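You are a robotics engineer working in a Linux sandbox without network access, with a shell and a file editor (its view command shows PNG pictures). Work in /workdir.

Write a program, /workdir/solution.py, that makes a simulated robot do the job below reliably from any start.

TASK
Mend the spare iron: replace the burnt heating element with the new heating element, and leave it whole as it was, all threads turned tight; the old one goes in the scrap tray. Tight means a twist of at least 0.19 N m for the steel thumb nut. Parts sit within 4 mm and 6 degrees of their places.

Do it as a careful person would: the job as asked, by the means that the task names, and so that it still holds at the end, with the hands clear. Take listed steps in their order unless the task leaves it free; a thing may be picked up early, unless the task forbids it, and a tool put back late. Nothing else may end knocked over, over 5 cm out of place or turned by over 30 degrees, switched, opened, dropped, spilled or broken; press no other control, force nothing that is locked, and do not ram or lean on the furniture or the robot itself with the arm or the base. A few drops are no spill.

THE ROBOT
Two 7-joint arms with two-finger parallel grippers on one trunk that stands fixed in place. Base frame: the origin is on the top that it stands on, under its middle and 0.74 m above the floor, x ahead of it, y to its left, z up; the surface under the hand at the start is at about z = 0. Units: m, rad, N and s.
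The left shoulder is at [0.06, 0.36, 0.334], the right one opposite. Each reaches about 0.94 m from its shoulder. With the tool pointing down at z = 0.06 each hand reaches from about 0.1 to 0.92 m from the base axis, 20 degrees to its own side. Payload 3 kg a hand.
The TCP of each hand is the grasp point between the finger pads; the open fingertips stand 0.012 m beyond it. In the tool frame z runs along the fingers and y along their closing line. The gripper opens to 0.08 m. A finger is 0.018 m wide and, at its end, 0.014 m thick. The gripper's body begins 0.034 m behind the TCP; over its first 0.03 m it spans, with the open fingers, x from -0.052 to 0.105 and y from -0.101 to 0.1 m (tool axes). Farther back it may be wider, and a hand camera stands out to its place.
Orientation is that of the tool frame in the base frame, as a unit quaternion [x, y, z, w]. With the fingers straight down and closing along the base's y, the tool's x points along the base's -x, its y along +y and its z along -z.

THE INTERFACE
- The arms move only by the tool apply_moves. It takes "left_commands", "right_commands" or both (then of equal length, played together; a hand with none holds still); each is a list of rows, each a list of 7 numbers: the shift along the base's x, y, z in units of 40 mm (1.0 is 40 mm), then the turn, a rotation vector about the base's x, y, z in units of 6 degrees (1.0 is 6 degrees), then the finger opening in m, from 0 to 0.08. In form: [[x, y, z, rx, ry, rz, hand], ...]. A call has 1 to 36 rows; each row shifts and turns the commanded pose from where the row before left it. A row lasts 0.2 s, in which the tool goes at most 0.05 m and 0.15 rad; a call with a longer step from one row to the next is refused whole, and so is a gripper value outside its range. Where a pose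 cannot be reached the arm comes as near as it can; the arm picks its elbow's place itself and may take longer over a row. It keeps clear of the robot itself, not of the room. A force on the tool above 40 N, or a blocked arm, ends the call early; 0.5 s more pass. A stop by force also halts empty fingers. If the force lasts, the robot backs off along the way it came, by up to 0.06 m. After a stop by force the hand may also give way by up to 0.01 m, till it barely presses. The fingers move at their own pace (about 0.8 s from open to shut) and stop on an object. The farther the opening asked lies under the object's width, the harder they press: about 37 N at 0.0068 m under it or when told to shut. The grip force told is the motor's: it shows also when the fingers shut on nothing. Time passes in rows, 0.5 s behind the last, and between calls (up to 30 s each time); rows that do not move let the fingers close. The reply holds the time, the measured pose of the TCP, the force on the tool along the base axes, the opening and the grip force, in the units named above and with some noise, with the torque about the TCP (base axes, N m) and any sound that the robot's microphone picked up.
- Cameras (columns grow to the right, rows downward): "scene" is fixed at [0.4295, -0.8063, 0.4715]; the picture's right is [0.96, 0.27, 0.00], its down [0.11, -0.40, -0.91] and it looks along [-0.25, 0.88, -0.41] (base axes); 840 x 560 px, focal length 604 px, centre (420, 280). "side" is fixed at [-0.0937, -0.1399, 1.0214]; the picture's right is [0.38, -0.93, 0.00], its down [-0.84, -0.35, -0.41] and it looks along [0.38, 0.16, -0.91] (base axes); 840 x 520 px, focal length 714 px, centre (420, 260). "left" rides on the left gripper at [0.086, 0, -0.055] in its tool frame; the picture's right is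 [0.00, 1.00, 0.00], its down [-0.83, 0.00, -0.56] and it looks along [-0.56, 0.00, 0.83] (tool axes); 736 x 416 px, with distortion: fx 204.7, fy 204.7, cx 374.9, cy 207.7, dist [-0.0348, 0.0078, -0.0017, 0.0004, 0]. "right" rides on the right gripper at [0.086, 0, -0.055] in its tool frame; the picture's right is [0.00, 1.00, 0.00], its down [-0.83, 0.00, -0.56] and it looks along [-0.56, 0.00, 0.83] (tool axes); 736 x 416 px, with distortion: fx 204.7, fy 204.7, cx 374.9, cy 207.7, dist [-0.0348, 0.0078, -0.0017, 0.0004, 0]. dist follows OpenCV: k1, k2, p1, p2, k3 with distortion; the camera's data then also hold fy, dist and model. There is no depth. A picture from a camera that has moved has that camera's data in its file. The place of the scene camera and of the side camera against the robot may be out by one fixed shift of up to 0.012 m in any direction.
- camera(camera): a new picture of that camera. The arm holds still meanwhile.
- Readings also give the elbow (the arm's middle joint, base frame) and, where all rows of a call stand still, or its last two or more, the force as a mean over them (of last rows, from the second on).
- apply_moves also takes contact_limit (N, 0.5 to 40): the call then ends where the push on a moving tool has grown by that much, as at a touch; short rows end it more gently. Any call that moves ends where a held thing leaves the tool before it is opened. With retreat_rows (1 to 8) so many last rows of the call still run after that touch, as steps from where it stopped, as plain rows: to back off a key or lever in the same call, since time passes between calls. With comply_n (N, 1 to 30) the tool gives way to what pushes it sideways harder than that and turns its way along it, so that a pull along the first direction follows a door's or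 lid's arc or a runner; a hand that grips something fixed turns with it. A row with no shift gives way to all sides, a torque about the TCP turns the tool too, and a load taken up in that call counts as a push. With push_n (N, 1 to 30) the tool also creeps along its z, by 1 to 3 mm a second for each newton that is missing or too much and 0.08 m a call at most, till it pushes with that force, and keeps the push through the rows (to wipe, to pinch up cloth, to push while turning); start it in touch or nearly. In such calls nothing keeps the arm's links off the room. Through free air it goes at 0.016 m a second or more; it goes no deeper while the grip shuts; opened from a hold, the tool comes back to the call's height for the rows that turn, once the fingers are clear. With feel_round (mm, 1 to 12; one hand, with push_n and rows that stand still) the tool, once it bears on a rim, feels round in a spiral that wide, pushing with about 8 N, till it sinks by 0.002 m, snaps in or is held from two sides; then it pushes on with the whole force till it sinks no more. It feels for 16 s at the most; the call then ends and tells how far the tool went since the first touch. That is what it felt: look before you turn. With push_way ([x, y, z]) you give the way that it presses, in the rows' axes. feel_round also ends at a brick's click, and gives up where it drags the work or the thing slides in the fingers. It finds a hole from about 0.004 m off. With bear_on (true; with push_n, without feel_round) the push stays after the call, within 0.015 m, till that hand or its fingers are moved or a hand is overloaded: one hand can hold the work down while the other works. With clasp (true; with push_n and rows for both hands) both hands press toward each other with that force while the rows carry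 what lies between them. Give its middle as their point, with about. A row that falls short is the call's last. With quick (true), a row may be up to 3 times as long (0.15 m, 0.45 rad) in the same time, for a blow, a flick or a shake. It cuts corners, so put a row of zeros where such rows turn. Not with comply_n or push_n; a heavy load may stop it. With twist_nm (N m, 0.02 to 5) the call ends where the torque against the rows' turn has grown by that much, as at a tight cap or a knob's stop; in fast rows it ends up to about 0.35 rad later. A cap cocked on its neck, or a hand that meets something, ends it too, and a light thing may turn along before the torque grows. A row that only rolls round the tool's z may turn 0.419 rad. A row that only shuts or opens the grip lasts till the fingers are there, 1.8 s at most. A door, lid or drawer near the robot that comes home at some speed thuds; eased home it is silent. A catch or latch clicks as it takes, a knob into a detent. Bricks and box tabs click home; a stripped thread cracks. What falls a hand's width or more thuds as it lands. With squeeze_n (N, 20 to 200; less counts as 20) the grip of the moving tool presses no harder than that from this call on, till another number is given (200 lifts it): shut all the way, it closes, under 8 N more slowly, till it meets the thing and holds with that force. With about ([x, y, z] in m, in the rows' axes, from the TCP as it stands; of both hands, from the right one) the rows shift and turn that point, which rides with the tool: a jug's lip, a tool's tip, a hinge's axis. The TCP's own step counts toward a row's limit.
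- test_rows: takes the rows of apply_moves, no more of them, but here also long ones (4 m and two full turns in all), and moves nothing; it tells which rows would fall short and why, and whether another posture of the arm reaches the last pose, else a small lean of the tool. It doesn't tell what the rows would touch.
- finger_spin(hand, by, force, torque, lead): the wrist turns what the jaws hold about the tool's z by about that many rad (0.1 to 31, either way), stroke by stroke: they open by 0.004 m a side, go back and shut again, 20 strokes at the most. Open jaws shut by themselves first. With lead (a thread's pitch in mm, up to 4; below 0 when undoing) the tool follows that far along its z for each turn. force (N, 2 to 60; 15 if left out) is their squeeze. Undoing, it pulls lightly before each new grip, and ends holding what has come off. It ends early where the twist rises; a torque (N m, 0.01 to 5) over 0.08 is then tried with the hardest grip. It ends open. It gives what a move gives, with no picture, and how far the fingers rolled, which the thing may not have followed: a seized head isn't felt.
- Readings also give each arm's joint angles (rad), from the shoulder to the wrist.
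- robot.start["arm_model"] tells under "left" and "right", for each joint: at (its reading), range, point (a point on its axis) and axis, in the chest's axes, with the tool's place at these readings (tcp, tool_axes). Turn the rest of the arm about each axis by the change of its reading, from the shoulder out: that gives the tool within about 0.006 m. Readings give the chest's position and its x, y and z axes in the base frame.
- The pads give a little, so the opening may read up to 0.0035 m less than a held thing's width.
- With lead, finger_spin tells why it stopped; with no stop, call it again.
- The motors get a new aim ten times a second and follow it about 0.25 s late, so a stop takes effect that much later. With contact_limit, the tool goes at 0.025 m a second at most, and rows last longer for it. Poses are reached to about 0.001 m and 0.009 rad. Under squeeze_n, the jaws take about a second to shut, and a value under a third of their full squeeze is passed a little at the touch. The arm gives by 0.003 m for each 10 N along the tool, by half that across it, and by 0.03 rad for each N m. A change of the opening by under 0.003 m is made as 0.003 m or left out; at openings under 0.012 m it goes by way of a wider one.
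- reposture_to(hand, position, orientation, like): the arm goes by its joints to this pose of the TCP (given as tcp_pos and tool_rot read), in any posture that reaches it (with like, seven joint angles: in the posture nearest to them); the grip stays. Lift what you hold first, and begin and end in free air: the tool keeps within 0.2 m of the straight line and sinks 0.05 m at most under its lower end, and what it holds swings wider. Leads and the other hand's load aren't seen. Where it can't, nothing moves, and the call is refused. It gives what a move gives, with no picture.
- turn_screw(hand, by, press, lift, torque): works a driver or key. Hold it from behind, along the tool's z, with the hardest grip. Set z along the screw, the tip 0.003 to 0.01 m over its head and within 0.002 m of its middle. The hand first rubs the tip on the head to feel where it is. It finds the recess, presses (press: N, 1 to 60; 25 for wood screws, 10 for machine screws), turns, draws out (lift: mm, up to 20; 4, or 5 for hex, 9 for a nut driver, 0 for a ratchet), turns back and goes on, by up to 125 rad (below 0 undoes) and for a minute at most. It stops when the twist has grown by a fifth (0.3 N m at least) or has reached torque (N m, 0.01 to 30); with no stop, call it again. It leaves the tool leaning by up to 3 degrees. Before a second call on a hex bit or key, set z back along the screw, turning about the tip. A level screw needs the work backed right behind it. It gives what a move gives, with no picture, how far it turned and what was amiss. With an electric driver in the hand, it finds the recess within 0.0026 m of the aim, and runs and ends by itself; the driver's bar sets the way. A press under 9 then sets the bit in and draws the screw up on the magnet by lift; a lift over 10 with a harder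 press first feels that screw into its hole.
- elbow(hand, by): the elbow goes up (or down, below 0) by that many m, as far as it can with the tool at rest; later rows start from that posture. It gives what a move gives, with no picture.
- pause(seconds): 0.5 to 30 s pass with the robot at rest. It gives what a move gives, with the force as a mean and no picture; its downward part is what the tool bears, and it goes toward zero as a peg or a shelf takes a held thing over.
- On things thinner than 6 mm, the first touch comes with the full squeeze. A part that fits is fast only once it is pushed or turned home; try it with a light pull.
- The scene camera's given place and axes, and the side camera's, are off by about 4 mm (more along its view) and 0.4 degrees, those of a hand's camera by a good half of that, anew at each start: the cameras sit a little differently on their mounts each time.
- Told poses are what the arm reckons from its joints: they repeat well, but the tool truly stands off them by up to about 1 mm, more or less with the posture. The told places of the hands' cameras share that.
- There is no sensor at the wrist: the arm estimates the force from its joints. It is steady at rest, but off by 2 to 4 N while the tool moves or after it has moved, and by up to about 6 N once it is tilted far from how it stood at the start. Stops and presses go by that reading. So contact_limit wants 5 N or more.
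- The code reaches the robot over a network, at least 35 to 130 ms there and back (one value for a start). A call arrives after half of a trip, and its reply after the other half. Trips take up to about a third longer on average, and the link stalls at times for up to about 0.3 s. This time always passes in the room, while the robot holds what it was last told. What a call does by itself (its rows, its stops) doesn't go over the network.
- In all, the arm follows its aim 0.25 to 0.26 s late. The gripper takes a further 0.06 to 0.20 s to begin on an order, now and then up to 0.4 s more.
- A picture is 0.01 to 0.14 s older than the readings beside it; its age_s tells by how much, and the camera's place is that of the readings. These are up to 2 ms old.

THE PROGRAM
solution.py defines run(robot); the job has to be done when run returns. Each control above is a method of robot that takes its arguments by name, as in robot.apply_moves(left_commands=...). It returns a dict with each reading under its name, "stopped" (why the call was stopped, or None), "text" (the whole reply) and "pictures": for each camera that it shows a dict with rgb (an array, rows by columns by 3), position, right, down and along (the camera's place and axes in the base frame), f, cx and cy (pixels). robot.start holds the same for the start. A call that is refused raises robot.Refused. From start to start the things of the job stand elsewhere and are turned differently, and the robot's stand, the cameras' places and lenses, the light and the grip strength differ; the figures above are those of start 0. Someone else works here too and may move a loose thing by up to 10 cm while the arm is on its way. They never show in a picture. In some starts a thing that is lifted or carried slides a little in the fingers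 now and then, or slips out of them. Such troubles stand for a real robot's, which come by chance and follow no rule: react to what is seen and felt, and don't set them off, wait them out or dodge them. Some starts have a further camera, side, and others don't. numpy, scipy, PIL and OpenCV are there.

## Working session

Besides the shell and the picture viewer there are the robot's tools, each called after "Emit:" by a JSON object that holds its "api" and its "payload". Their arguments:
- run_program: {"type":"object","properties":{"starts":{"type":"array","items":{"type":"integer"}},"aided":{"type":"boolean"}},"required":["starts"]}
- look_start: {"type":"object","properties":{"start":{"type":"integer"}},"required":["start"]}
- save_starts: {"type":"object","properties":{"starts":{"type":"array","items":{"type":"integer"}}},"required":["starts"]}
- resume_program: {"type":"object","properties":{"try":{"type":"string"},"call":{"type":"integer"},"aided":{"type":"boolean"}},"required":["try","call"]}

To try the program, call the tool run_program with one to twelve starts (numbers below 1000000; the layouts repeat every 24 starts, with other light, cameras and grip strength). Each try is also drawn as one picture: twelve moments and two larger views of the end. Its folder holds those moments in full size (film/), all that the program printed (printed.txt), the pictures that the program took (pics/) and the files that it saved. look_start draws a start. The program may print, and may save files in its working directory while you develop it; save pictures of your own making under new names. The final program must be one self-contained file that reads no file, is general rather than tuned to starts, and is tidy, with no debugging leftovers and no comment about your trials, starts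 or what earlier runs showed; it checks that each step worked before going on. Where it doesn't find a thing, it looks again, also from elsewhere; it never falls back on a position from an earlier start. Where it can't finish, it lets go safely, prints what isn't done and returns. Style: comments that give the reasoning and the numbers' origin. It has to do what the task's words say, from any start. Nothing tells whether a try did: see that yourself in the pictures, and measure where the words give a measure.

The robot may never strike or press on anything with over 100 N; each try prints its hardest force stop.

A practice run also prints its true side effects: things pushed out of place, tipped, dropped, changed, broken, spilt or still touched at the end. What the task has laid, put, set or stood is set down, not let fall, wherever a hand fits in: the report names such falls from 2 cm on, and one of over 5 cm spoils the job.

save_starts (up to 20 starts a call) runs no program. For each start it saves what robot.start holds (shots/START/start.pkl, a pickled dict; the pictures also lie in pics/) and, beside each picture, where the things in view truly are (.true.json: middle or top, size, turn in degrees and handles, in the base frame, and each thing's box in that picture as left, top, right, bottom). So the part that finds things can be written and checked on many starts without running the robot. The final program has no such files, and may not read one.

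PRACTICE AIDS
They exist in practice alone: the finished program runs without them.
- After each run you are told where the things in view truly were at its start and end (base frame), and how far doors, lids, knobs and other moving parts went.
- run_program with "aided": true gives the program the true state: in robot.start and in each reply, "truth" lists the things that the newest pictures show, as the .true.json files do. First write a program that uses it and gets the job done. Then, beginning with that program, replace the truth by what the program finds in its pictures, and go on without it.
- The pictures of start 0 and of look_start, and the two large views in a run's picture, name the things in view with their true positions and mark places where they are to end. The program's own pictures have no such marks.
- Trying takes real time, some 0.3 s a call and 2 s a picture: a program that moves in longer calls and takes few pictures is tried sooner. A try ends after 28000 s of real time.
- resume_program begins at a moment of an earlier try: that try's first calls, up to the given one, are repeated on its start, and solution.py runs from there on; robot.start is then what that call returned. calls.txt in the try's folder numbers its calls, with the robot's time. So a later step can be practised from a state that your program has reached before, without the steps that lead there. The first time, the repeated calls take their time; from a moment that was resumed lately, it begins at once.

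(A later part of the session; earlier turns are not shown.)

View /workdir/dev/a.jpg

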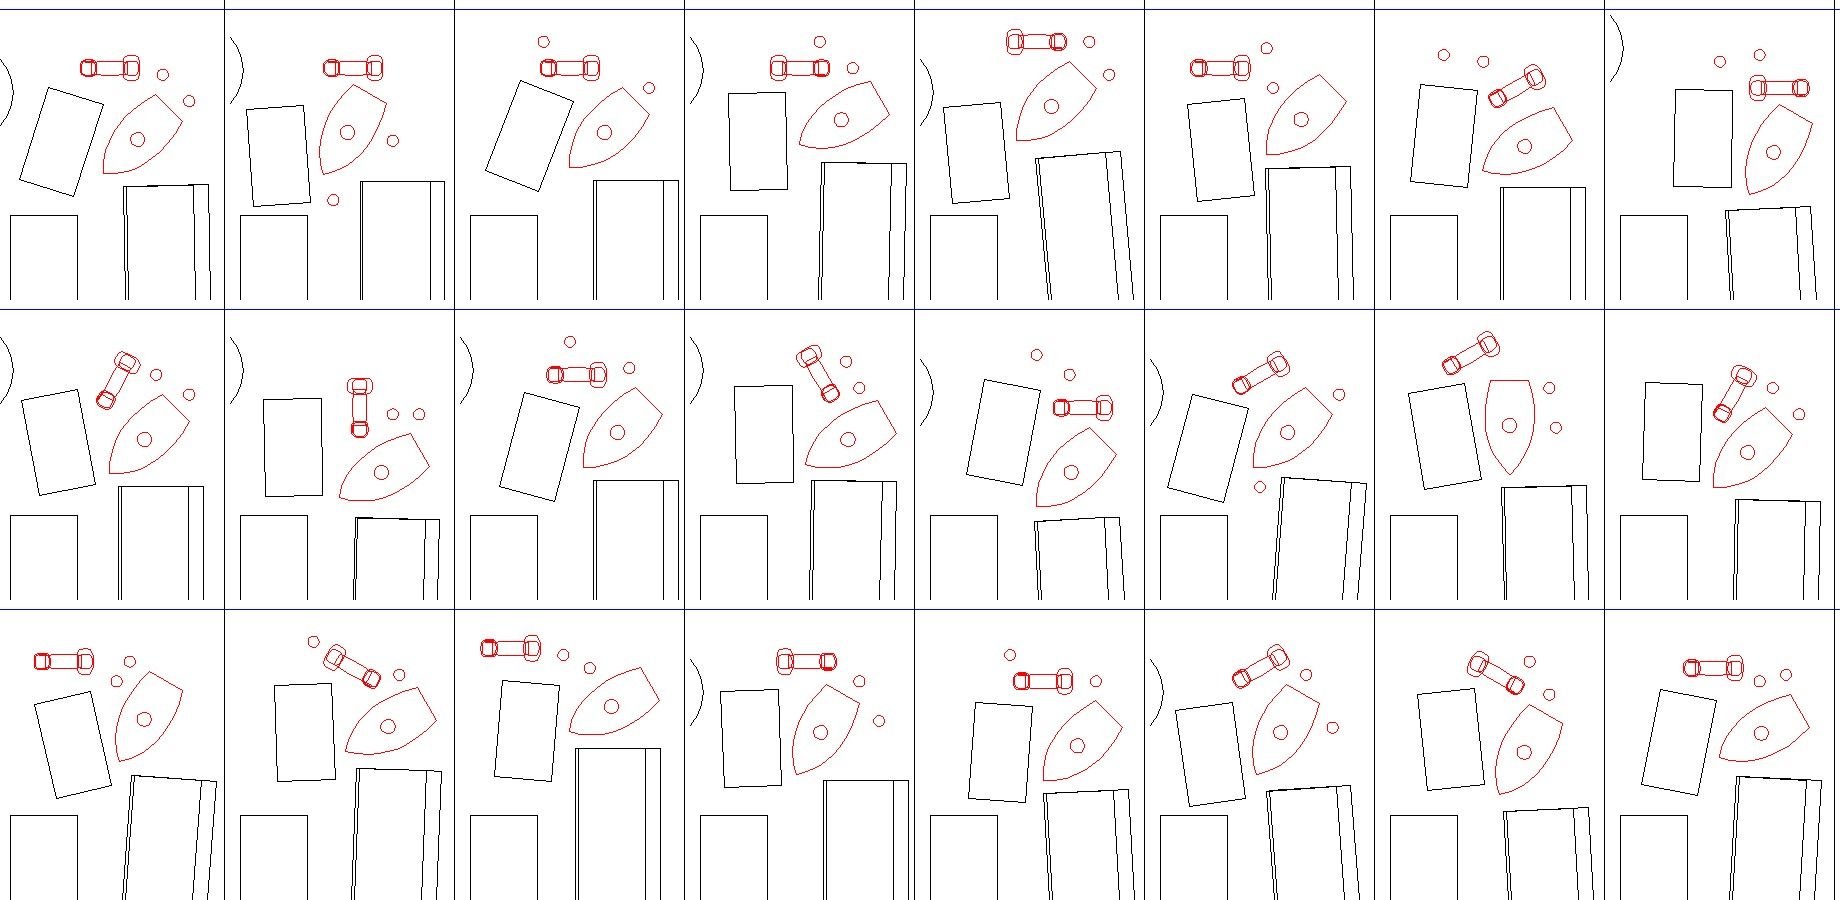

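```bash
cd /workdir && ls -la . src dev runs | head -120
```

```text
.:
total 48
drwxr-xr-x  8 agent agent 4096 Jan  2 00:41 .
drwxr-xr-x 22 root  root  4096 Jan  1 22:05 ..
drwxr-xr-x  2 agent agent 4096 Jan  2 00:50 dev
drwxr-xr-x  2 agent agent 4096 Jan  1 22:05 pics
drwxr-xr-x 19 agent agent 4096 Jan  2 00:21 runs
drwxr-xr-x 30 agent agent 4096 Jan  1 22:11 shots
-rw-r--r--  1 agent agent 6353 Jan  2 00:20 solution.py
drwxr-xr-x  2 agent agent 4096 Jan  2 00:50 src
drwxr-xr-x  3 agent agent 4096 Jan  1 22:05 start0

dev:
total 6572
drwxr-xr-x 2 agent agent    4096 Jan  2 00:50 .
drwxr-xr-x 8 agent agent    4096 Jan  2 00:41 ..
-rw-r--r-- 1 agent agent    2702 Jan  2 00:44 P.json
-rw-r--r-- 1 agent agent    2736 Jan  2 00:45 P2.json
-rw-r--r-- 1 agent agent  266334 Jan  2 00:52 a.jpg
-rw-r--r-- 1 agent agent 1472515 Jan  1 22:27 a.png
-rw-r--r-- 1 agent agent  409790 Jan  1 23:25 b.jpg
-rw-r--r-- 1 agent agent    2466 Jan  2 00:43 bundle.py
-rw-r--r-- 1 agent agent  667176 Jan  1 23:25 c.jpg
-rw-r--r-- 1 agent agent  147778 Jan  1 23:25 d.jpg
-rw-r--r-- 1 agent agent     576 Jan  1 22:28 e1.py
-rw-r--r-- 1 agent agent     640 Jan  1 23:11 e10.py
-rw-r--r-- 1 agent agent    1008 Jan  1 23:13 e11.py
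-rw-r--r-- 1 agent agent     823 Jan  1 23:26 e12.py
-rw-r--r-- 1 agent agent     646 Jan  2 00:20 e13.py
-rw-r--r-- 1 agent agent    1220 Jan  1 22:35 e2.py
-rw-r--r-- 1 agent agent     834 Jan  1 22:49 e3.py
-rw-r--r-- 1 agent agent     352 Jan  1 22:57 e4.py
-rw-r--r-- 1 agent agent     232 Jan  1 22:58 e5.py
-rw-r--r-- 1 agent agent     815 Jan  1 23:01 e6.py
-rw-r--r-- 1 agent agent     570 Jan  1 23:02 e7.py
-rw-r--r-- 1 agent agent     612 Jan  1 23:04 e8.py
-rw-r--r-- 1 agent agent    1294 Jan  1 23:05 e9.py
-rw-r--r-- 1 agent agent    1307 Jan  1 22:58 geo.py
-rw-r--r-- 1 agent agent     657 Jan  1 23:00 kin.py
-rw-r--r-- 1 agent agent    2538 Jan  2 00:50 lib.py
-rw-r--r-- 1 agent agent     176 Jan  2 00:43 m0.npy
-rw-r--r-- 1 agent agent     176 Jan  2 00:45 m1.npy
-rw-r--r-- 1 agent agent  875932 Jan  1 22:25 m_scene0.jpg
-rw-r--r-- 1 agent agent  897893 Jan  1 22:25 m_scene1.jpg
-rw-r--r-- 1 agent agent  896895 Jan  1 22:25 m_side0.jpg
-rw-r--r-- 1 agent agent  911152 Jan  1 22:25 m_side1.jpg
-rw-r--r-- 1 agent agent    1046 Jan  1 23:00 map.py
-rw-r--r-- 1 agent agent      53 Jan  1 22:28 mk.sh
-rw-r--r-- 1 agent agent     523 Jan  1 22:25 mont.py
-rw-r--r-- 1 agent agent    1560 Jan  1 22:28 ortho.py
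-rw-r--r-- 1 agent agent    1203 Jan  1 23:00 shelf.py
-rw-r--r-- 1 agent agent     582 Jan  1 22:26 sum.py
-rw-r--r-- 1 agent agent     867 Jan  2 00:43 t1.py
-rw-r--r-- 1 agent agent     565 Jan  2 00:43 t2.py
-rw-r--r-- 1 agent agent    4414 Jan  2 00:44 t3.py
-rw-r--r-- 1 agent agent    1767 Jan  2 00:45 t4.py
-rw-r--r-- 1 agent agent    1285 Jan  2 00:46 t5.py
-rw-r--r-- 1 agent agent    1268 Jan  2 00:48 t6.py
-rw-r--r-- 1 agent agent     992 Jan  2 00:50 t7.py
-rw-r--r-- 1 agent agent    1164 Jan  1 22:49 v.py
-rw-r--r-- 1 agent agent    5707 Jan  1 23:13 xlib.py

runs:
total 76
drwxr-xr-x 19 agent agent 4096 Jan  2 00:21 .
drwxr-xr-x  8 agent agent 4096 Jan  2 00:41 ..
drwxr-xr-x  4 agent agent 4096 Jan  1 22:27 003_start0
drwxr-xr-x  4 agent agent 4096 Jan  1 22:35 004_start0
drwxr-xr-x  4 agent agent 4096 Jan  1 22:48 005_start0
drwxr-xr-x  4 agent agent 4096 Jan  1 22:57 006_start0
drwxr-xr-x  4 agent agent 4096 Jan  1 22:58 007_start0
drwxr-xr-x  4 agent agent 4096 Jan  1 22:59 008_start0
drwxr-xr-x  4 agent agent 4096 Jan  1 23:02 009_start0
drwxr-xr-x  4 agent agent 4096 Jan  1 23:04 010_start0
drwxr-xr-x  4 agent agent 4096 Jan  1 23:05 011_start0
drwxr-xr-x  4 agent agent 4096 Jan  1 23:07 012_start0
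drwxr-xr-x  4 agent agent 4096 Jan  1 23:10 013_start0
drwxr-xr-x  4 agent agent 4096 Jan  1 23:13 014_start0
drwxr-xr-x  4 agent agent 4096 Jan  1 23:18 015_start0
drwxr-xr-x  4 agent agent 4096 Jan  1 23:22 016_start0
drwxr-xr-x  4 agent agent 4096 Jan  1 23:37 017_start0
drwxr-xr-x  4 agent agent 4096 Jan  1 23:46 018_start0
drwxr-xr-x  4 agent agent 4096 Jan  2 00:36 019_start0

src:
total 60
drwxr-xr-x 2 agent agent  4096 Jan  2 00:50 .
drwxr-xr-x 8 agent agent  4096 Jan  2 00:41 ..
-rw-r--r-- 1 agent agent  1568 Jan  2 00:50 a_base.py
-rw-r--r-- 1 agent agent  5214 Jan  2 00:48 b_shape.py
-rw-r--r-- 1 agent agent  5497 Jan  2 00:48 c_parts.py
-rw-r--r-- 1 agent agent 11391 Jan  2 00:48 d_see.py
-rw-r--r-- 1 agent agent  8872 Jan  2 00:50 e_arm.py
-rw-r--r-- 1 agent agent  6892 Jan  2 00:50 f_bench.py
```

```bash
cd /workdir && cat src/a_base.py src/b_shape.py src/c_parts.py
```

```text
import functools

import cv2
import numpy as np
from scipy.spatial import ConvexHull
from scipy.spatial.transform import Rotation

UP = np.array([0.0, 0.0, 1.0])


class Trouble(Exception):
    """A step did not work; the text says what was seen or felt."""


# ---------------------------------------------------------------------------
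# Poses are 4 x 4 matrices. Lengths are in metres; angles that are written
# out are in degrees.
# ---------------------------------------------------------------------------

def pose_of(place=(0, 0, 0), rotvec=(0, 0, 0)):
    pose = np.eye(4)
    pose[:3, :3] = cv2.Rodrigues(np.asarray(rotvec, float))[0]
    pose[:3, 3] = place
    return pose


def shift(x=0.0, y=0.0, z=0.0):
    return pose_of((x, y, z))


def turn(x=0.0, y=0.0, z=0.0):
    return pose_of(rotvec=np.radians([x, y, z]))


def inverse(pose):
    return np.linalg.inv(pose)


def carry(pose, points):
    return np.asarray(points, float) @ pose[:3, :3].T + pose[:3, 3]


def rotvec_of(matrix):
    return Rotation.from_matrix(matrix[:3, :3]).as_rotvec()


def yaw_of(pose):
    return np.degrees(np.arctan2(pose[1, 0], pose[0, 0]))


def tilt_of(pose):
    return np.degrees(np.arccos(np.clip(pose[2, 2], -1, 1)))


def nudged(pose, step, about):
    """The pose shifted by step[:3] and turned by step[3:] about a point."""
    return pose_of(about + step[:3], step[3:]) @ pose_of(-about) @ pose


def unit(vectors):
    return vectors / np.maximum(np.linalg.norm(vectors, axis=-1, keepdims=True), 1e-12)


def dot(a, b):
    return np.sum(a * b, axis=-1)


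# ---------------------------------------------------------------------------
# Shapes. A thing is a few convex lumps and flat marks. The same lumps give
# the edges to look for, tell what hides what, and keep the hand clear.
# ---------------------------------------------------------------------------

# What an edge looks like when it is crossed from the inside out.
ANY, DARK, BRIGHT, RED, BRASS, UNSEEN = range(6)


def box(xs, ys, zs):
    return np.array([(x, y, z) for x in xs for y in ys for z in zs], float)


def ring(x, y, z, rx, ry=None, power=2.0, count=24):
    """A level circle or ellipse; a power over 2 makes it squarer."""
    angle = np.arange(count) * 2 * np.pi / count
    c, s = (np.sign(v) * np.abs(v) ** (2 / power) for v in (np.cos(angle), np.sin(angle)))
    return np.column_stack([x + rx * c, y + (ry or rx) * s, np.full(count, z)])


def drum(x, y, zs, radius):
    return np.vstack([ring(x, y, z, radius) for z in zs])


def rod(start, end, radius):
    """A round bar between two points of the same height."""
    side = np.cross(UP, unit(np.subtract(end, start)))
    angle = np.arange(12)[:, None] * np.pi / 6
    section = radius * (np.cos(angle) * side + np.sin(angle) * UP)
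    return np.vstack([section + start, section + end])


class Shape:
    """lumps: (points, look of the outline, look of the sharp edges).
    marks: (closed curve, the way its face points, look)."""

    def __init__(self, lumps, marks=(), spacing=0.003):
        self.planes, self.corners, edges = [], [], []
        for points, outline, crease in lumps:
            hull = ConvexHull(points)
            self.planes.append(np.unique(hull.equations.round(7), axis=0))
            self.corners.append(points[hull.vertices])
            for face, others in enumerate(hull.neighbors):
                for k, other in enumerate(others):
                    n1, n2 = hull.equations[[face, other], :3]
                    if face < other and n1 @ n2 < 0.99999:
                        a, b = points[np.delete(hull.simplices[face], k)]
                        edges.append((a, b, n1, n2, n1 + n2, outline,
                                      crease if n1 @ n2 < 0.6 else UNSEEN))
        for curve, face, look in marks:
            for a, b in zip(curve, np.roll(curve, -1, axis=0)):
                edges.append((a, b, face, face, (a + b) / 2 - curve.mean(axis=0), look, look))
        a, b, n1, n2, out, outline, crease = map(np.array, zip(*edges))
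        length = np.linalg.norm(b - a, axis=1)
        count = np.ceil(length / spacing).astype(int)
        edge = np.repeat(np.arange(len(a)), count)
        share = np.concatenate([(np.arange(n) + 0.5) / n for n in count])
        self.points = a[edge] + share[:, None] * (b - a)[edge]
        self.along, self.length = unit(b - a)[edge], (length / count)[edge]
        self.n1, self.n2, self.out = n1[edge], n2[edge], out[edge]
        # Where two lumps join there is no edge to see.
        inward = 0.0005 * (self.n1 - self.n2)
        joint = np.minimum(self.distance(self.points + inward), self.distance(self.points - inward)) < -1e-5
        self.outline, self.crease = (np.where(joint, UNSEEN, look[edge]) for look in (outline, crease))
        self.vertices = np.vstack(self.corners)
        self.middle = (self.vertices.min(axis=0) + self.vertices.max(axis=0)) / 2
        self.radius = np.linalg.norm(self.vertices - self.middle, axis=1).max()
        # For clearance: the corners and edges, thinned to a point a centimetre.
        probes = np.vstack([self.vertices, self.points])
        self.probes = probes[np.unique(np.round(probes / 0.01), axis=0, return_index=True)[1]]

    def distance(self, points):
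        """A lower bound of each point's distance from the shape."""
        return np.min([(points @ p[:, :3].T + p[:, 3]).max(axis=-1) for p in self.planes], axis=0)

    def hides(self, eye, points):
        """Whether the line of sight to each point runs through a lump."""
        hidden = np.zeros(len(points), bool)
        for p in self.planes:
            # Lumps are shrunk by 0.3 mm, so that none hides its own edges.
            gap = p[:, :3] @ eye + p[:, 3] + 0.0003
            rate = (points - eye) @ p[:, :3].T + 1e-12
            cross = -gap / rate
            enter = np.where(rate < 0, cross, 0).max(axis=1).clip(0)
            leave = np.where(rate > 0, cross, 1).min(axis=1).clip(None, 1)
            hidden |= enter < leave
        return hidden


class Thing:
    """A shape at a pose. slack: how far the pose may be off along and about
    x, y and z. After a fit, seen is the length in pixels of its edges that
    were in view, and match the share of them that the pictures bear out."""

    def __init__(self, shape, pose, slack=None, pivot=None):
        self.shape, self.pose, self.slack, self.pivot = shape, pose, slack, pivot
        self.seen = self.match = 0.0

    @property
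    def middle(self):
        return carry(self.pose, self.shape.middle)

    def distance(self, points):
        return self.shape.distance(carry(inverse(self.pose), points))

    def hides(self, eye, points):
        back = inverse(self.pose)
        return self.shape.hides(carry(back, eye), carry(back, points))


# ---------------------------------------------------------------------------
# The things of the job, with their measured sizes. The iron's parts are drawn
# where they sit in the whole iron: the origin is on the bench under the
# middle of its mat, and the nose points along -y.
# ---------------------------------------------------------------------------

STUDS = (0.058, -0.0396)     # y of the rear and of the front stud
STUD_TOP = 0.141


def outline(ys, halves, z):
    """The iron's plan at height z, from half widths along y, given in mm."""
    return np.array([(side * half, y, z) for y, half in zip(ys, halves) for side in (-1, 1)]) / 1000


def sole_shape():
    plate = ((-111, -100, -80, -60, -40, -20, 0, 25, 50, 80, 110.6),
             (0.5, 12.3, 28.8, 41, 49.5, 55.4, 58.8, 59.7, 59.4, 55.1, 47.1))
    rib = ((-58, -38, 0, 77), (3, 17, 25, 25))
    lumps = [(np.vstack([outline(*plate, 16.5), outline(*plate, 17.8)]), BRIGHT, UNSEEN),
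             (np.vstack([outline(*rib, 18), outline(*rib, 27)]), UNSEEN, UNSEEN)]
    return Shape(lumps + [(drum(0, y, (0.027, STUD_TOP), 0.0029), ANY, UNSEEN) for y in STUDS])


def element_shape():
    """A tube bent round the sole's rib, with a terminal block across its ends."""
    bends = [(0.032, 0.082), (0.032, 0.0), (0.0234, -0.04), (0.008, -0.064)]
    bends += [(-x, y) for x, y in bends[::-1]]
    tube = [rod((*a, 0.0228), (*b, 0.0228), 0.0045) for a, b in zip(bends, bends[1:])]
    block = box((-0.0342, 0.0342), (0.0803, 0.0948), (0.018, 0.042))
    terminals = [(ring(x, 0.0876, 0.042, 0.003, count=12), UP, ANY) for x in (-0.022, 0.022)]
    return Shape([(block, ANY, ANY)] + [(piece, ANY, UNSEEN) for piece in tube], terminals)


def cover_shape():
    """A shell with a bevelled top, two holes and a black knob with a white ring."""
    ys = np.array([-102, -85, -60, -40, -20, 0, 25, 50, 80, 110.4])
    halves = np.array([0.5, 17.3, 34.3, 43.5, 49.9, 54.2, 55.8, 55.3, 50.8, 43.3])
    shell = np.vstack([outline(ys, halves, 18), outline(0.975 * ys - 0.6, 0.978 * halves, 49.6),
                       outline(0.947 * ys + 1.4, 0.929 * halves, 52)])
    foot = ring(0, 0.009, 0.0521, 0.016)
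    knob = np.vstack([foot, ring(0, 0.009, 0.0706, 0.0147)])
    marks = [(ring(0, y, 0.052, 0.004, count=12), UP, ANY) for y in STUDS]
    marks += [(foot, UP, DARK), (ring(0, 0.009, 0.0706, 0.0104), UP, BRIGHT),
              (ring(0, 0.009, 0.0706, 0.0091), UP, DARK)]
    return Shape([(shell, ANY, UNSEEN), (knob, DARK, UNSEEN)], marks)


def handle_shape():
    """Two bored posts with flared feet, an oval bar between them, a red lamp."""
    lumps = []
    for y, foot in zip(STUDS, (0.0289, 0.0189)):
        sections = [ring(0, y, *size, power=3.2) for size in (
            (0.052, foot, 0.0186), (0.085, 0.0157, 0.0147), (0.112, 0.0161, 0.0159), (0.126, 0.0146, 0.0146))]
        lumps += [np.vstack(sections[:2]), np.vstack(sections[1:])]
    bar = [ring(0, 0.1104, y, 0.0157 * k, 0.0114 * k, power=2.4)[:, [0, 2, 1]]
           for y, k in ((-0.032, 0.87), (-0.01, 0.97), (0.009, 1), (0.028, 0.97), (0.05, 0.87))]
    lamp = box((-0.0192, -0.014), (-0.047, -0.0307), (0.1045, 0.1176))
    bores = [(ring(0, y, 0.126, 0.0042, count=12), UP, DARK) for y in STUDS]
    return Shape([(lump, DARK, UNSEEN) for lump in lumps + [np.vstack(bar)]] + [(lamp, RED, UNSEEN)], bores)


def nut_shape():
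    """Drawn about its own axis; it sits on the handle, at either stud."""
    body = np.vstack([ring(0, 0, 0.126, 0.0123), ring(0, 0, 0.143, 0.0118)])
    bore = [(ring(0, 0, z, 0.0033, count=12), face, DARK) for z, face in ((0.143, UP), (0.126, -UP))]
    return Shape([(body, ANY, ANY)], bore, spacing=0.0015)


SOLE, ELEMENT, COVER, HANDLE, NUT = sole_shape(), element_shape(), cover_shape(), handle_shape(), nut_shape()
# The mat's edges are rounded, so it looks a little less than 155 x 260 x 8 mm.
MAT = Shape([(box((-0.0771, 0.0771), (-0.1294, 0.1294), (0.0017, 0.0068)), DARK, UNSEEN)])
TRAY = Shape([(np.vstack([box((-0.063, 0.063), (-0.107, 0.107), (0.0,)),
                          box((-0.065, 0.065), (-0.11, 0.11), (0.029,))]), RED, UNSEEN)], spacing=0.006)
# An A3 sheet that leans back at 59 degrees, and the prop behind it.
LEAFLET = Shape([(np.array([(x, y, z) for y in (-0.21, 0.21) for x, z in corners]), look, UNSEEN)
                 for corners, look in ((((-0.0965, 0.005), (0.061, 0.262), (0.063, 0.261)), BRIGHT),
                                       (((-0.09, 0.0), (0.061, 0.25), (0.0965, 0.0)), UNSEEN))], spacing=0.008)


def gripper(opening):
    """The lumps of the hand in its tool frame; the last five show in its camera."""
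    lumps = [box((-0.052, -0.026), (-0.018, 0.018), (-0.08, -0.044)),     # plug box
             box((0.026, 0.105), (-0.014, 0.014), (-0.09, -0.043)),       # camera
             drum(0, 0, (-0.26, -0.105), 0.05),                           # wrist
             box((-0.026, 0.026), (-0.101, 0.101), (-0.105, -0.034))]     # body
    for side in (-1, 1):
        pad = opening / 2 + np.array([0.0, 0.004, 0.014, 0.016, 0.036])
        lumps.append(box((-0.009, 0.009), side * pad[[0, 2]], (-0.004, 0.014)))
        lumps.append(np.vstack([box((-0.009, 0.009), side * pad[[1, 3]], (-0.002,)),
                                box((-0.014, 0.014), side * pad[[2, 4]], (-0.034,))]))
    return lumps


def solid(*lumps):
    """A shape that is only kept clear of, not looked for."""
    return Shape([(lump, UNSEEN, UNSEEN) for lump in lumps], spacing=0.01)
```

```bash
cd /workdir && cat src/d_see.py
```

```text
# ---------------------------------------------------------------------------
# Seeing. A thing is found by laying its edges over the pictures: a coarse
# search over place and yaw, then a least-squares fit to the nearest edges.
# ---------------------------------------------------------------------------

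# Slack of a thing that lies flat on something of known height.
FLAT = np.r_[0.05, 0.05, 0.0005, np.radians([0.2, 0.2, 20])]
# The stated error of a hand camera on its mount, with some room to spare.
MOUNT = np.r_[0.003, 0.003, 0.003, np.radians([0.4, 0.4, 0.4])]
# The colour whose fall marks each look, as weights of red, green, blue.
HUES = np.array([[0, 0, 0], [-1, -1, -1], [1, 1, 1], [3, -3, 0], [1.5, 1.5, -3]]) / 3
# Contrast is taken as a share of the brightness, so that it is the same in
# shade; BLACK is added to that, or the grain of dark things would count.
BLACK = 25
FAINT = 0.02      # contrast per pixel that just stands clear of the grain


class View:
    """A hand camera's picture. mount is that camera's error on its mount,
    shared by all its views; hand is the gripper, which hides part of it."""

    def __init__(self, picture, mount, hand):
        self.told = np.eye(4)
        self.told[:3] = np.column_stack([picture[k] for k in ("right", "down", "along", "position")])
        self.mount, self.hand = mount, hand
        self.focal = np.array([picture["f"], picture.get("fy", picture["f"])])
        self.centre = np.array([picture["cx"], picture["cy"]])
        self.lens = picture.get("dist", np.zeros(5))
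        self.colour = cv2.GaussianBlur(picture["rgb"].astype(np.float32), (0, 0), 0.6)
        self.size = np.array(self.colour.shape[1::-1])
        self.fields = {}

    @property
    def pose(self):
        return self.told @ pose_of(self.mount[:3], self.mount[3:])

    def project(self, points):
        """Pixels of points; what is out of view comes out negative."""
        x, y, z = np.moveaxis(carry(inverse(self.pose), points), -1, 0)
        x, y = x / np.maximum(z, 0.005), y / np.maximum(z, 0.005)
        k1, k2, p1, p2, k3 = self.lens
        r2 = x * x + y * y
        grow = 1 + r2 * (k1 + r2 * (k2 + r2 * k3))
        bent = np.stack([x * grow + 2 * p1 * x * y + p2 * (r2 + 2 * x * x),
                         y * grow + 2 * p2 * x * y + p1 * (r2 + 2 * y * y)], axis=-1)
        pixels = bent * self.focal + self.centre
        inside = (z > 0.005) & (r2 < 6) & np.all((pixels > 3) & (pixels < self.size - 4), axis=-1)
        return np.where(inside[..., None], pixels, -1e3)

    def looks(self, thing):
        """What each point of a thing's edges looks like from here."""
        shape = thing.shape
        sight = carry(inverse(thing.pose), self.pose[:3, 3]) - shape.points
        front1, front2 = dot(sight, shape.n1) > 0, dot(sight, shape.n2) > 0
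        return np.where(front1 != front2, shape.outline, np.where(front1, shape.crease, UNSEEN))

    def edges(self, thing, others=()):
        """The points of a thing's edges that can be seen: place, pixel,
        outward way in the picture, look, and length in pixels."""
        shape, eye, look = thing.shape, self.pose[:3, 3], self.looks(thing)
        pick = np.flatnonzero(look != UNSEEN)
        pick = pick[self.project(carry(thing.pose, shape.points[pick]))[:, 0] > 0]
        for cover in (self.hand, thing, *others):
            pick = pick[~cover.hides(eye, carry(thing.pose, shape.points[pick]))]
        points = carry(thing.pose, shape.points[pick])
        pixels = self.project(points)
        along, out = (self.project(points + 1e-5 * way[pick] @ thing.pose[:3, :3].T) - pixels
                      for way in (shape.along, unit(shape.out)))
        normal = unit(along[:, ::-1] * [1, -1])
        normal *= np.where(dot(normal, out) < 0, -1, 1)[:, None]
        length = np.linalg.norm(along, axis=1) * 1e5 * shape.length[pick]
        return points, pixels, normal, look[pick], np.minimum(length, 4)

    def nearest_edges(self, pixels, normal, look, reach):
        """How far out the best edge within reach lies, and its strength."""
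        steps = np.arange(-2 * reach - 2, 2 * reach + 3) / 2
        profile = 0
        for aside in (-1, 0, 1):
            grid = (pixels + aside * normal[:, ::-1] * [1, -1])[:, None] + steps[:, None] * normal[:, None]
            profile += cv2.remap(self.colour, grid.astype(np.float32), None, cv2.INTER_CUBIC,
                                 borderMode=cv2.BORDER_REPLICATE) / 3
        fall = profile[:, :-2] - profile[:, 2:]
        strength = np.where((look == ANY)[:, None], np.sqrt(np.mean(fall ** 2, axis=2)),
                            dot(fall, HUES[look][:, None]))
        before, here, after = strength[:, :-2], strength[:, 1:-1], strength[:, 2:]
        peak = np.where((here >= before) & (here > after), here, 0).clip(0)
        peak /= profile[:, 2:-2].mean(axis=2) + BLACK
        # Of two edges, the nearer wins unless it is much the weaker.
        best = np.argmax(np.sqrt(peak) * np.exp(-0.7 * (steps[2:-2] / reach) ** 2), axis=1)
        a, b, c, peak = (v[np.arange(len(best)), best] for v in (before, here, after, peak))
        between = np.clip(0.5 * (a - c) / np.minimum(a - 2 * b + c, -1e-9), -0.5, 0.5)
        return steps[2:-2][best] + between / 2, peak

    def field(self, blur):
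        """Edge directions at twice their angle, so that light-to-dark and
        dark-to-light agree and clutter cancels; blurred for a coarse search."""
        if blur not in self.fields:
            level = np.log(self.colour + BLACK)
            gx, gy = (cv2.Sobel(level, cv2.CV_32F, *d, scale=1 / 8) for d in ((1, 0), (0, 1)))
            field = np.dstack([np.mean(gx * gx - gy * gy, axis=2), np.mean(2 * gx * gy, axis=2)])
            field /= np.mean(gx * gx + gy * gy, axis=2, keepdims=True) + FAINT ** 2
            self.fields[blur] = cv2.GaussianBlur(field, (0, 0), blur)
        return self.fields[blur]

    def agreement(self, thing, offsets, blur):
        """How well a thing's edges lie along those of the picture, for each
        of many shifts. Seventy points tell enough, and keep it quick."""
        shape = thing.shape
        pick = np.flatnonzero(self.looks(thing) != UNSEEN)
        pick = pick[~thing.hides(self.pose[:3, 3], carry(thing.pose, shape.points[pick]))]
        if not len(pick):
            return np.zeros(len(offsets))
        run = np.cumsum(shape.length[pick])
        pick = pick[np.searchsorted(run, (np.arange(70) + 0.5) / 70 * run[-1])]
        points = carry(thing.pose, shape.points[pick]) + offsets[:, None]
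        pixels = self.project(points)
        x, y = np.moveaxis(self.project(points + 1e-4 * shape.along[pick] @ thing.pose[:3, :3].T) - pixels, -1, 0)
        field = cv2.remap(self.field(blur), pixels.astype(np.float32), None, cv2.INTER_NEAREST)
        return np.mean((field[..., 0] * (y * y - x * x) - field[..., 1] * 2 * x * y) / (x * x + y * y + 1e-12), axis=1)


def fit(views, things, others=(), reaches=(6, 4, 3, 2, 2), mount=False):
    """Moves things, within their slack, onto the edges in the views, and
    sets their match. With mount, the camera's error is found as well."""
    slack = np.concatenate([t.slack for t in things] + [MOUNT])
    pivots = [t.middle if t.pivot is None else t.pivot for t in things]
    moved = np.concatenate([np.zeros(6 * len(things)), views[0].mount])
    free = slice(None) if mount else slice(-6)
    for reach in reaches:
        rows, offsets, weights, owners, lengths = [], [], [], [], []
        for view in views:
            camera = view.pose
            for k, thing in enumerate(things):
                rest = [t for t in (*things, *others) if t is not thing]
                points, pixels, normal, look, length = view.edges(thing, rest)
                if not len(points):
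                    continue
                offset, strength = view.nearest_edges(pixels, normal, look, reach)
                # Pixels outward for each metre that a point moves.
                pull = np.column_stack([dot(view.project(points + 1e-5 * way) - pixels, normal)
                                        for way in np.eye(3)]) * 1e5
                pull[np.abs(pull).max(axis=1) > 1e5] = 0
                row = np.zeros((len(points), len(slack)))
                row[:, 6 * k:6 * k + 6] = np.hstack([pull, np.cross(points - pivots[k], pull)])
                row[:, -6:-3] = -pull @ camera[:3, :3]
                row[:, -3:] = -np.cross(points - camera[:3, 3], pull) @ camera[:3, :3]
                rows.append(row[:, free])
                offsets.append(offset)
                weights.append(strength ** 4 / (strength ** 4 + FAINT ** 4))
                lengths.append(length)
                owners.append(np.full(len(points), k))
        if not rows:
            for thing in things:
                thing.seen = thing.match = 0.0
            return
        rows, offsets, weights, owners, lengths = map(
            np.concatenate, (rows, offsets, weights, owners, lengths))
        miss = offsets
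        for scale in (1.0, 0.5, 0.3, 0.25):
            # Edges that disagree with the rest lose their say. Eight pixels
            # of edge count as one measure that is good to a pixel.
            say = weights * lengths / 8 / (1 + (miss / (scale * reach)) ** 2) ** 2
            step = np.linalg.solve((rows.T * say) @ rows + np.diag(slack[free] ** -2.0),
                                   rows.T @ (say * offsets) - (moved / slack ** 2)[free])
            miss = offsets - rows @ step
        moved[free] += step
        if mount:
            views[0].mount[:] = moved[-6:]
        for k, thing in enumerate(things):
            thing.pose = nudged(thing.pose, step[6 * k:6 * k + 6], pivots[k])
            own = lengths * (owners == k)
            thing.seen = own.sum()
            thing.match = np.sum(own * weights * np.exp(-(miss / 1.2) ** 2)) / (own.sum() + 10)


def patch(span, step, first=(1, 0, 0), second=(0, 1, 0)):
    """Shifts on a grid, out to span, in the plane of two directions."""
    steps = np.arange(-int(span / step), int(span / step) + 1) * step
    a, b = (v.ravel() for v in np.meshgrid(steps, steps))
    near = np.hypot(a, b) <= span + 1e-9
    return np.outer(a[near], first) + np.outer(b[near], second)


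def search(views, guesses, offsets, others=(), blur=2.5, tries=6):
    """The best fit among the guesses (things), each tried at all the shifts.
    The first guess is always fitted as it stands: most often nothing moved."""
    scores = np.array([sum(view.agreement(guess, offsets, blur) for view in views) for guess in guesses])
    found, places = [], []
    best = [(guesses[g], offsets[o]) for g, o in zip(*np.unravel_index(np.argsort(-scores, axis=None)[:400], scores.shape))]
    for guess, offset in [(guesses[0], np.zeros(3))] + best:
        thing = Thing(guess.shape, pose_of(offset) @ guess.pose, guess.slack, guess.pivot)
        place = carry(thing.pose, thing.shape.probes)
        if all(np.linalg.norm(place - other, axis=1).max() > 0.12 * thing.shape.radius + 0.002 for other in places):
            fit(views, [thing], others)
            found.append(thing)
            places.append(place)
            if len(found) > tries:
                break
    # A fit that is half out of view matches more easily, so it counts for less.
    return max(found, key=lambda thing: thing.match * thing.seen ** 0.3)
```

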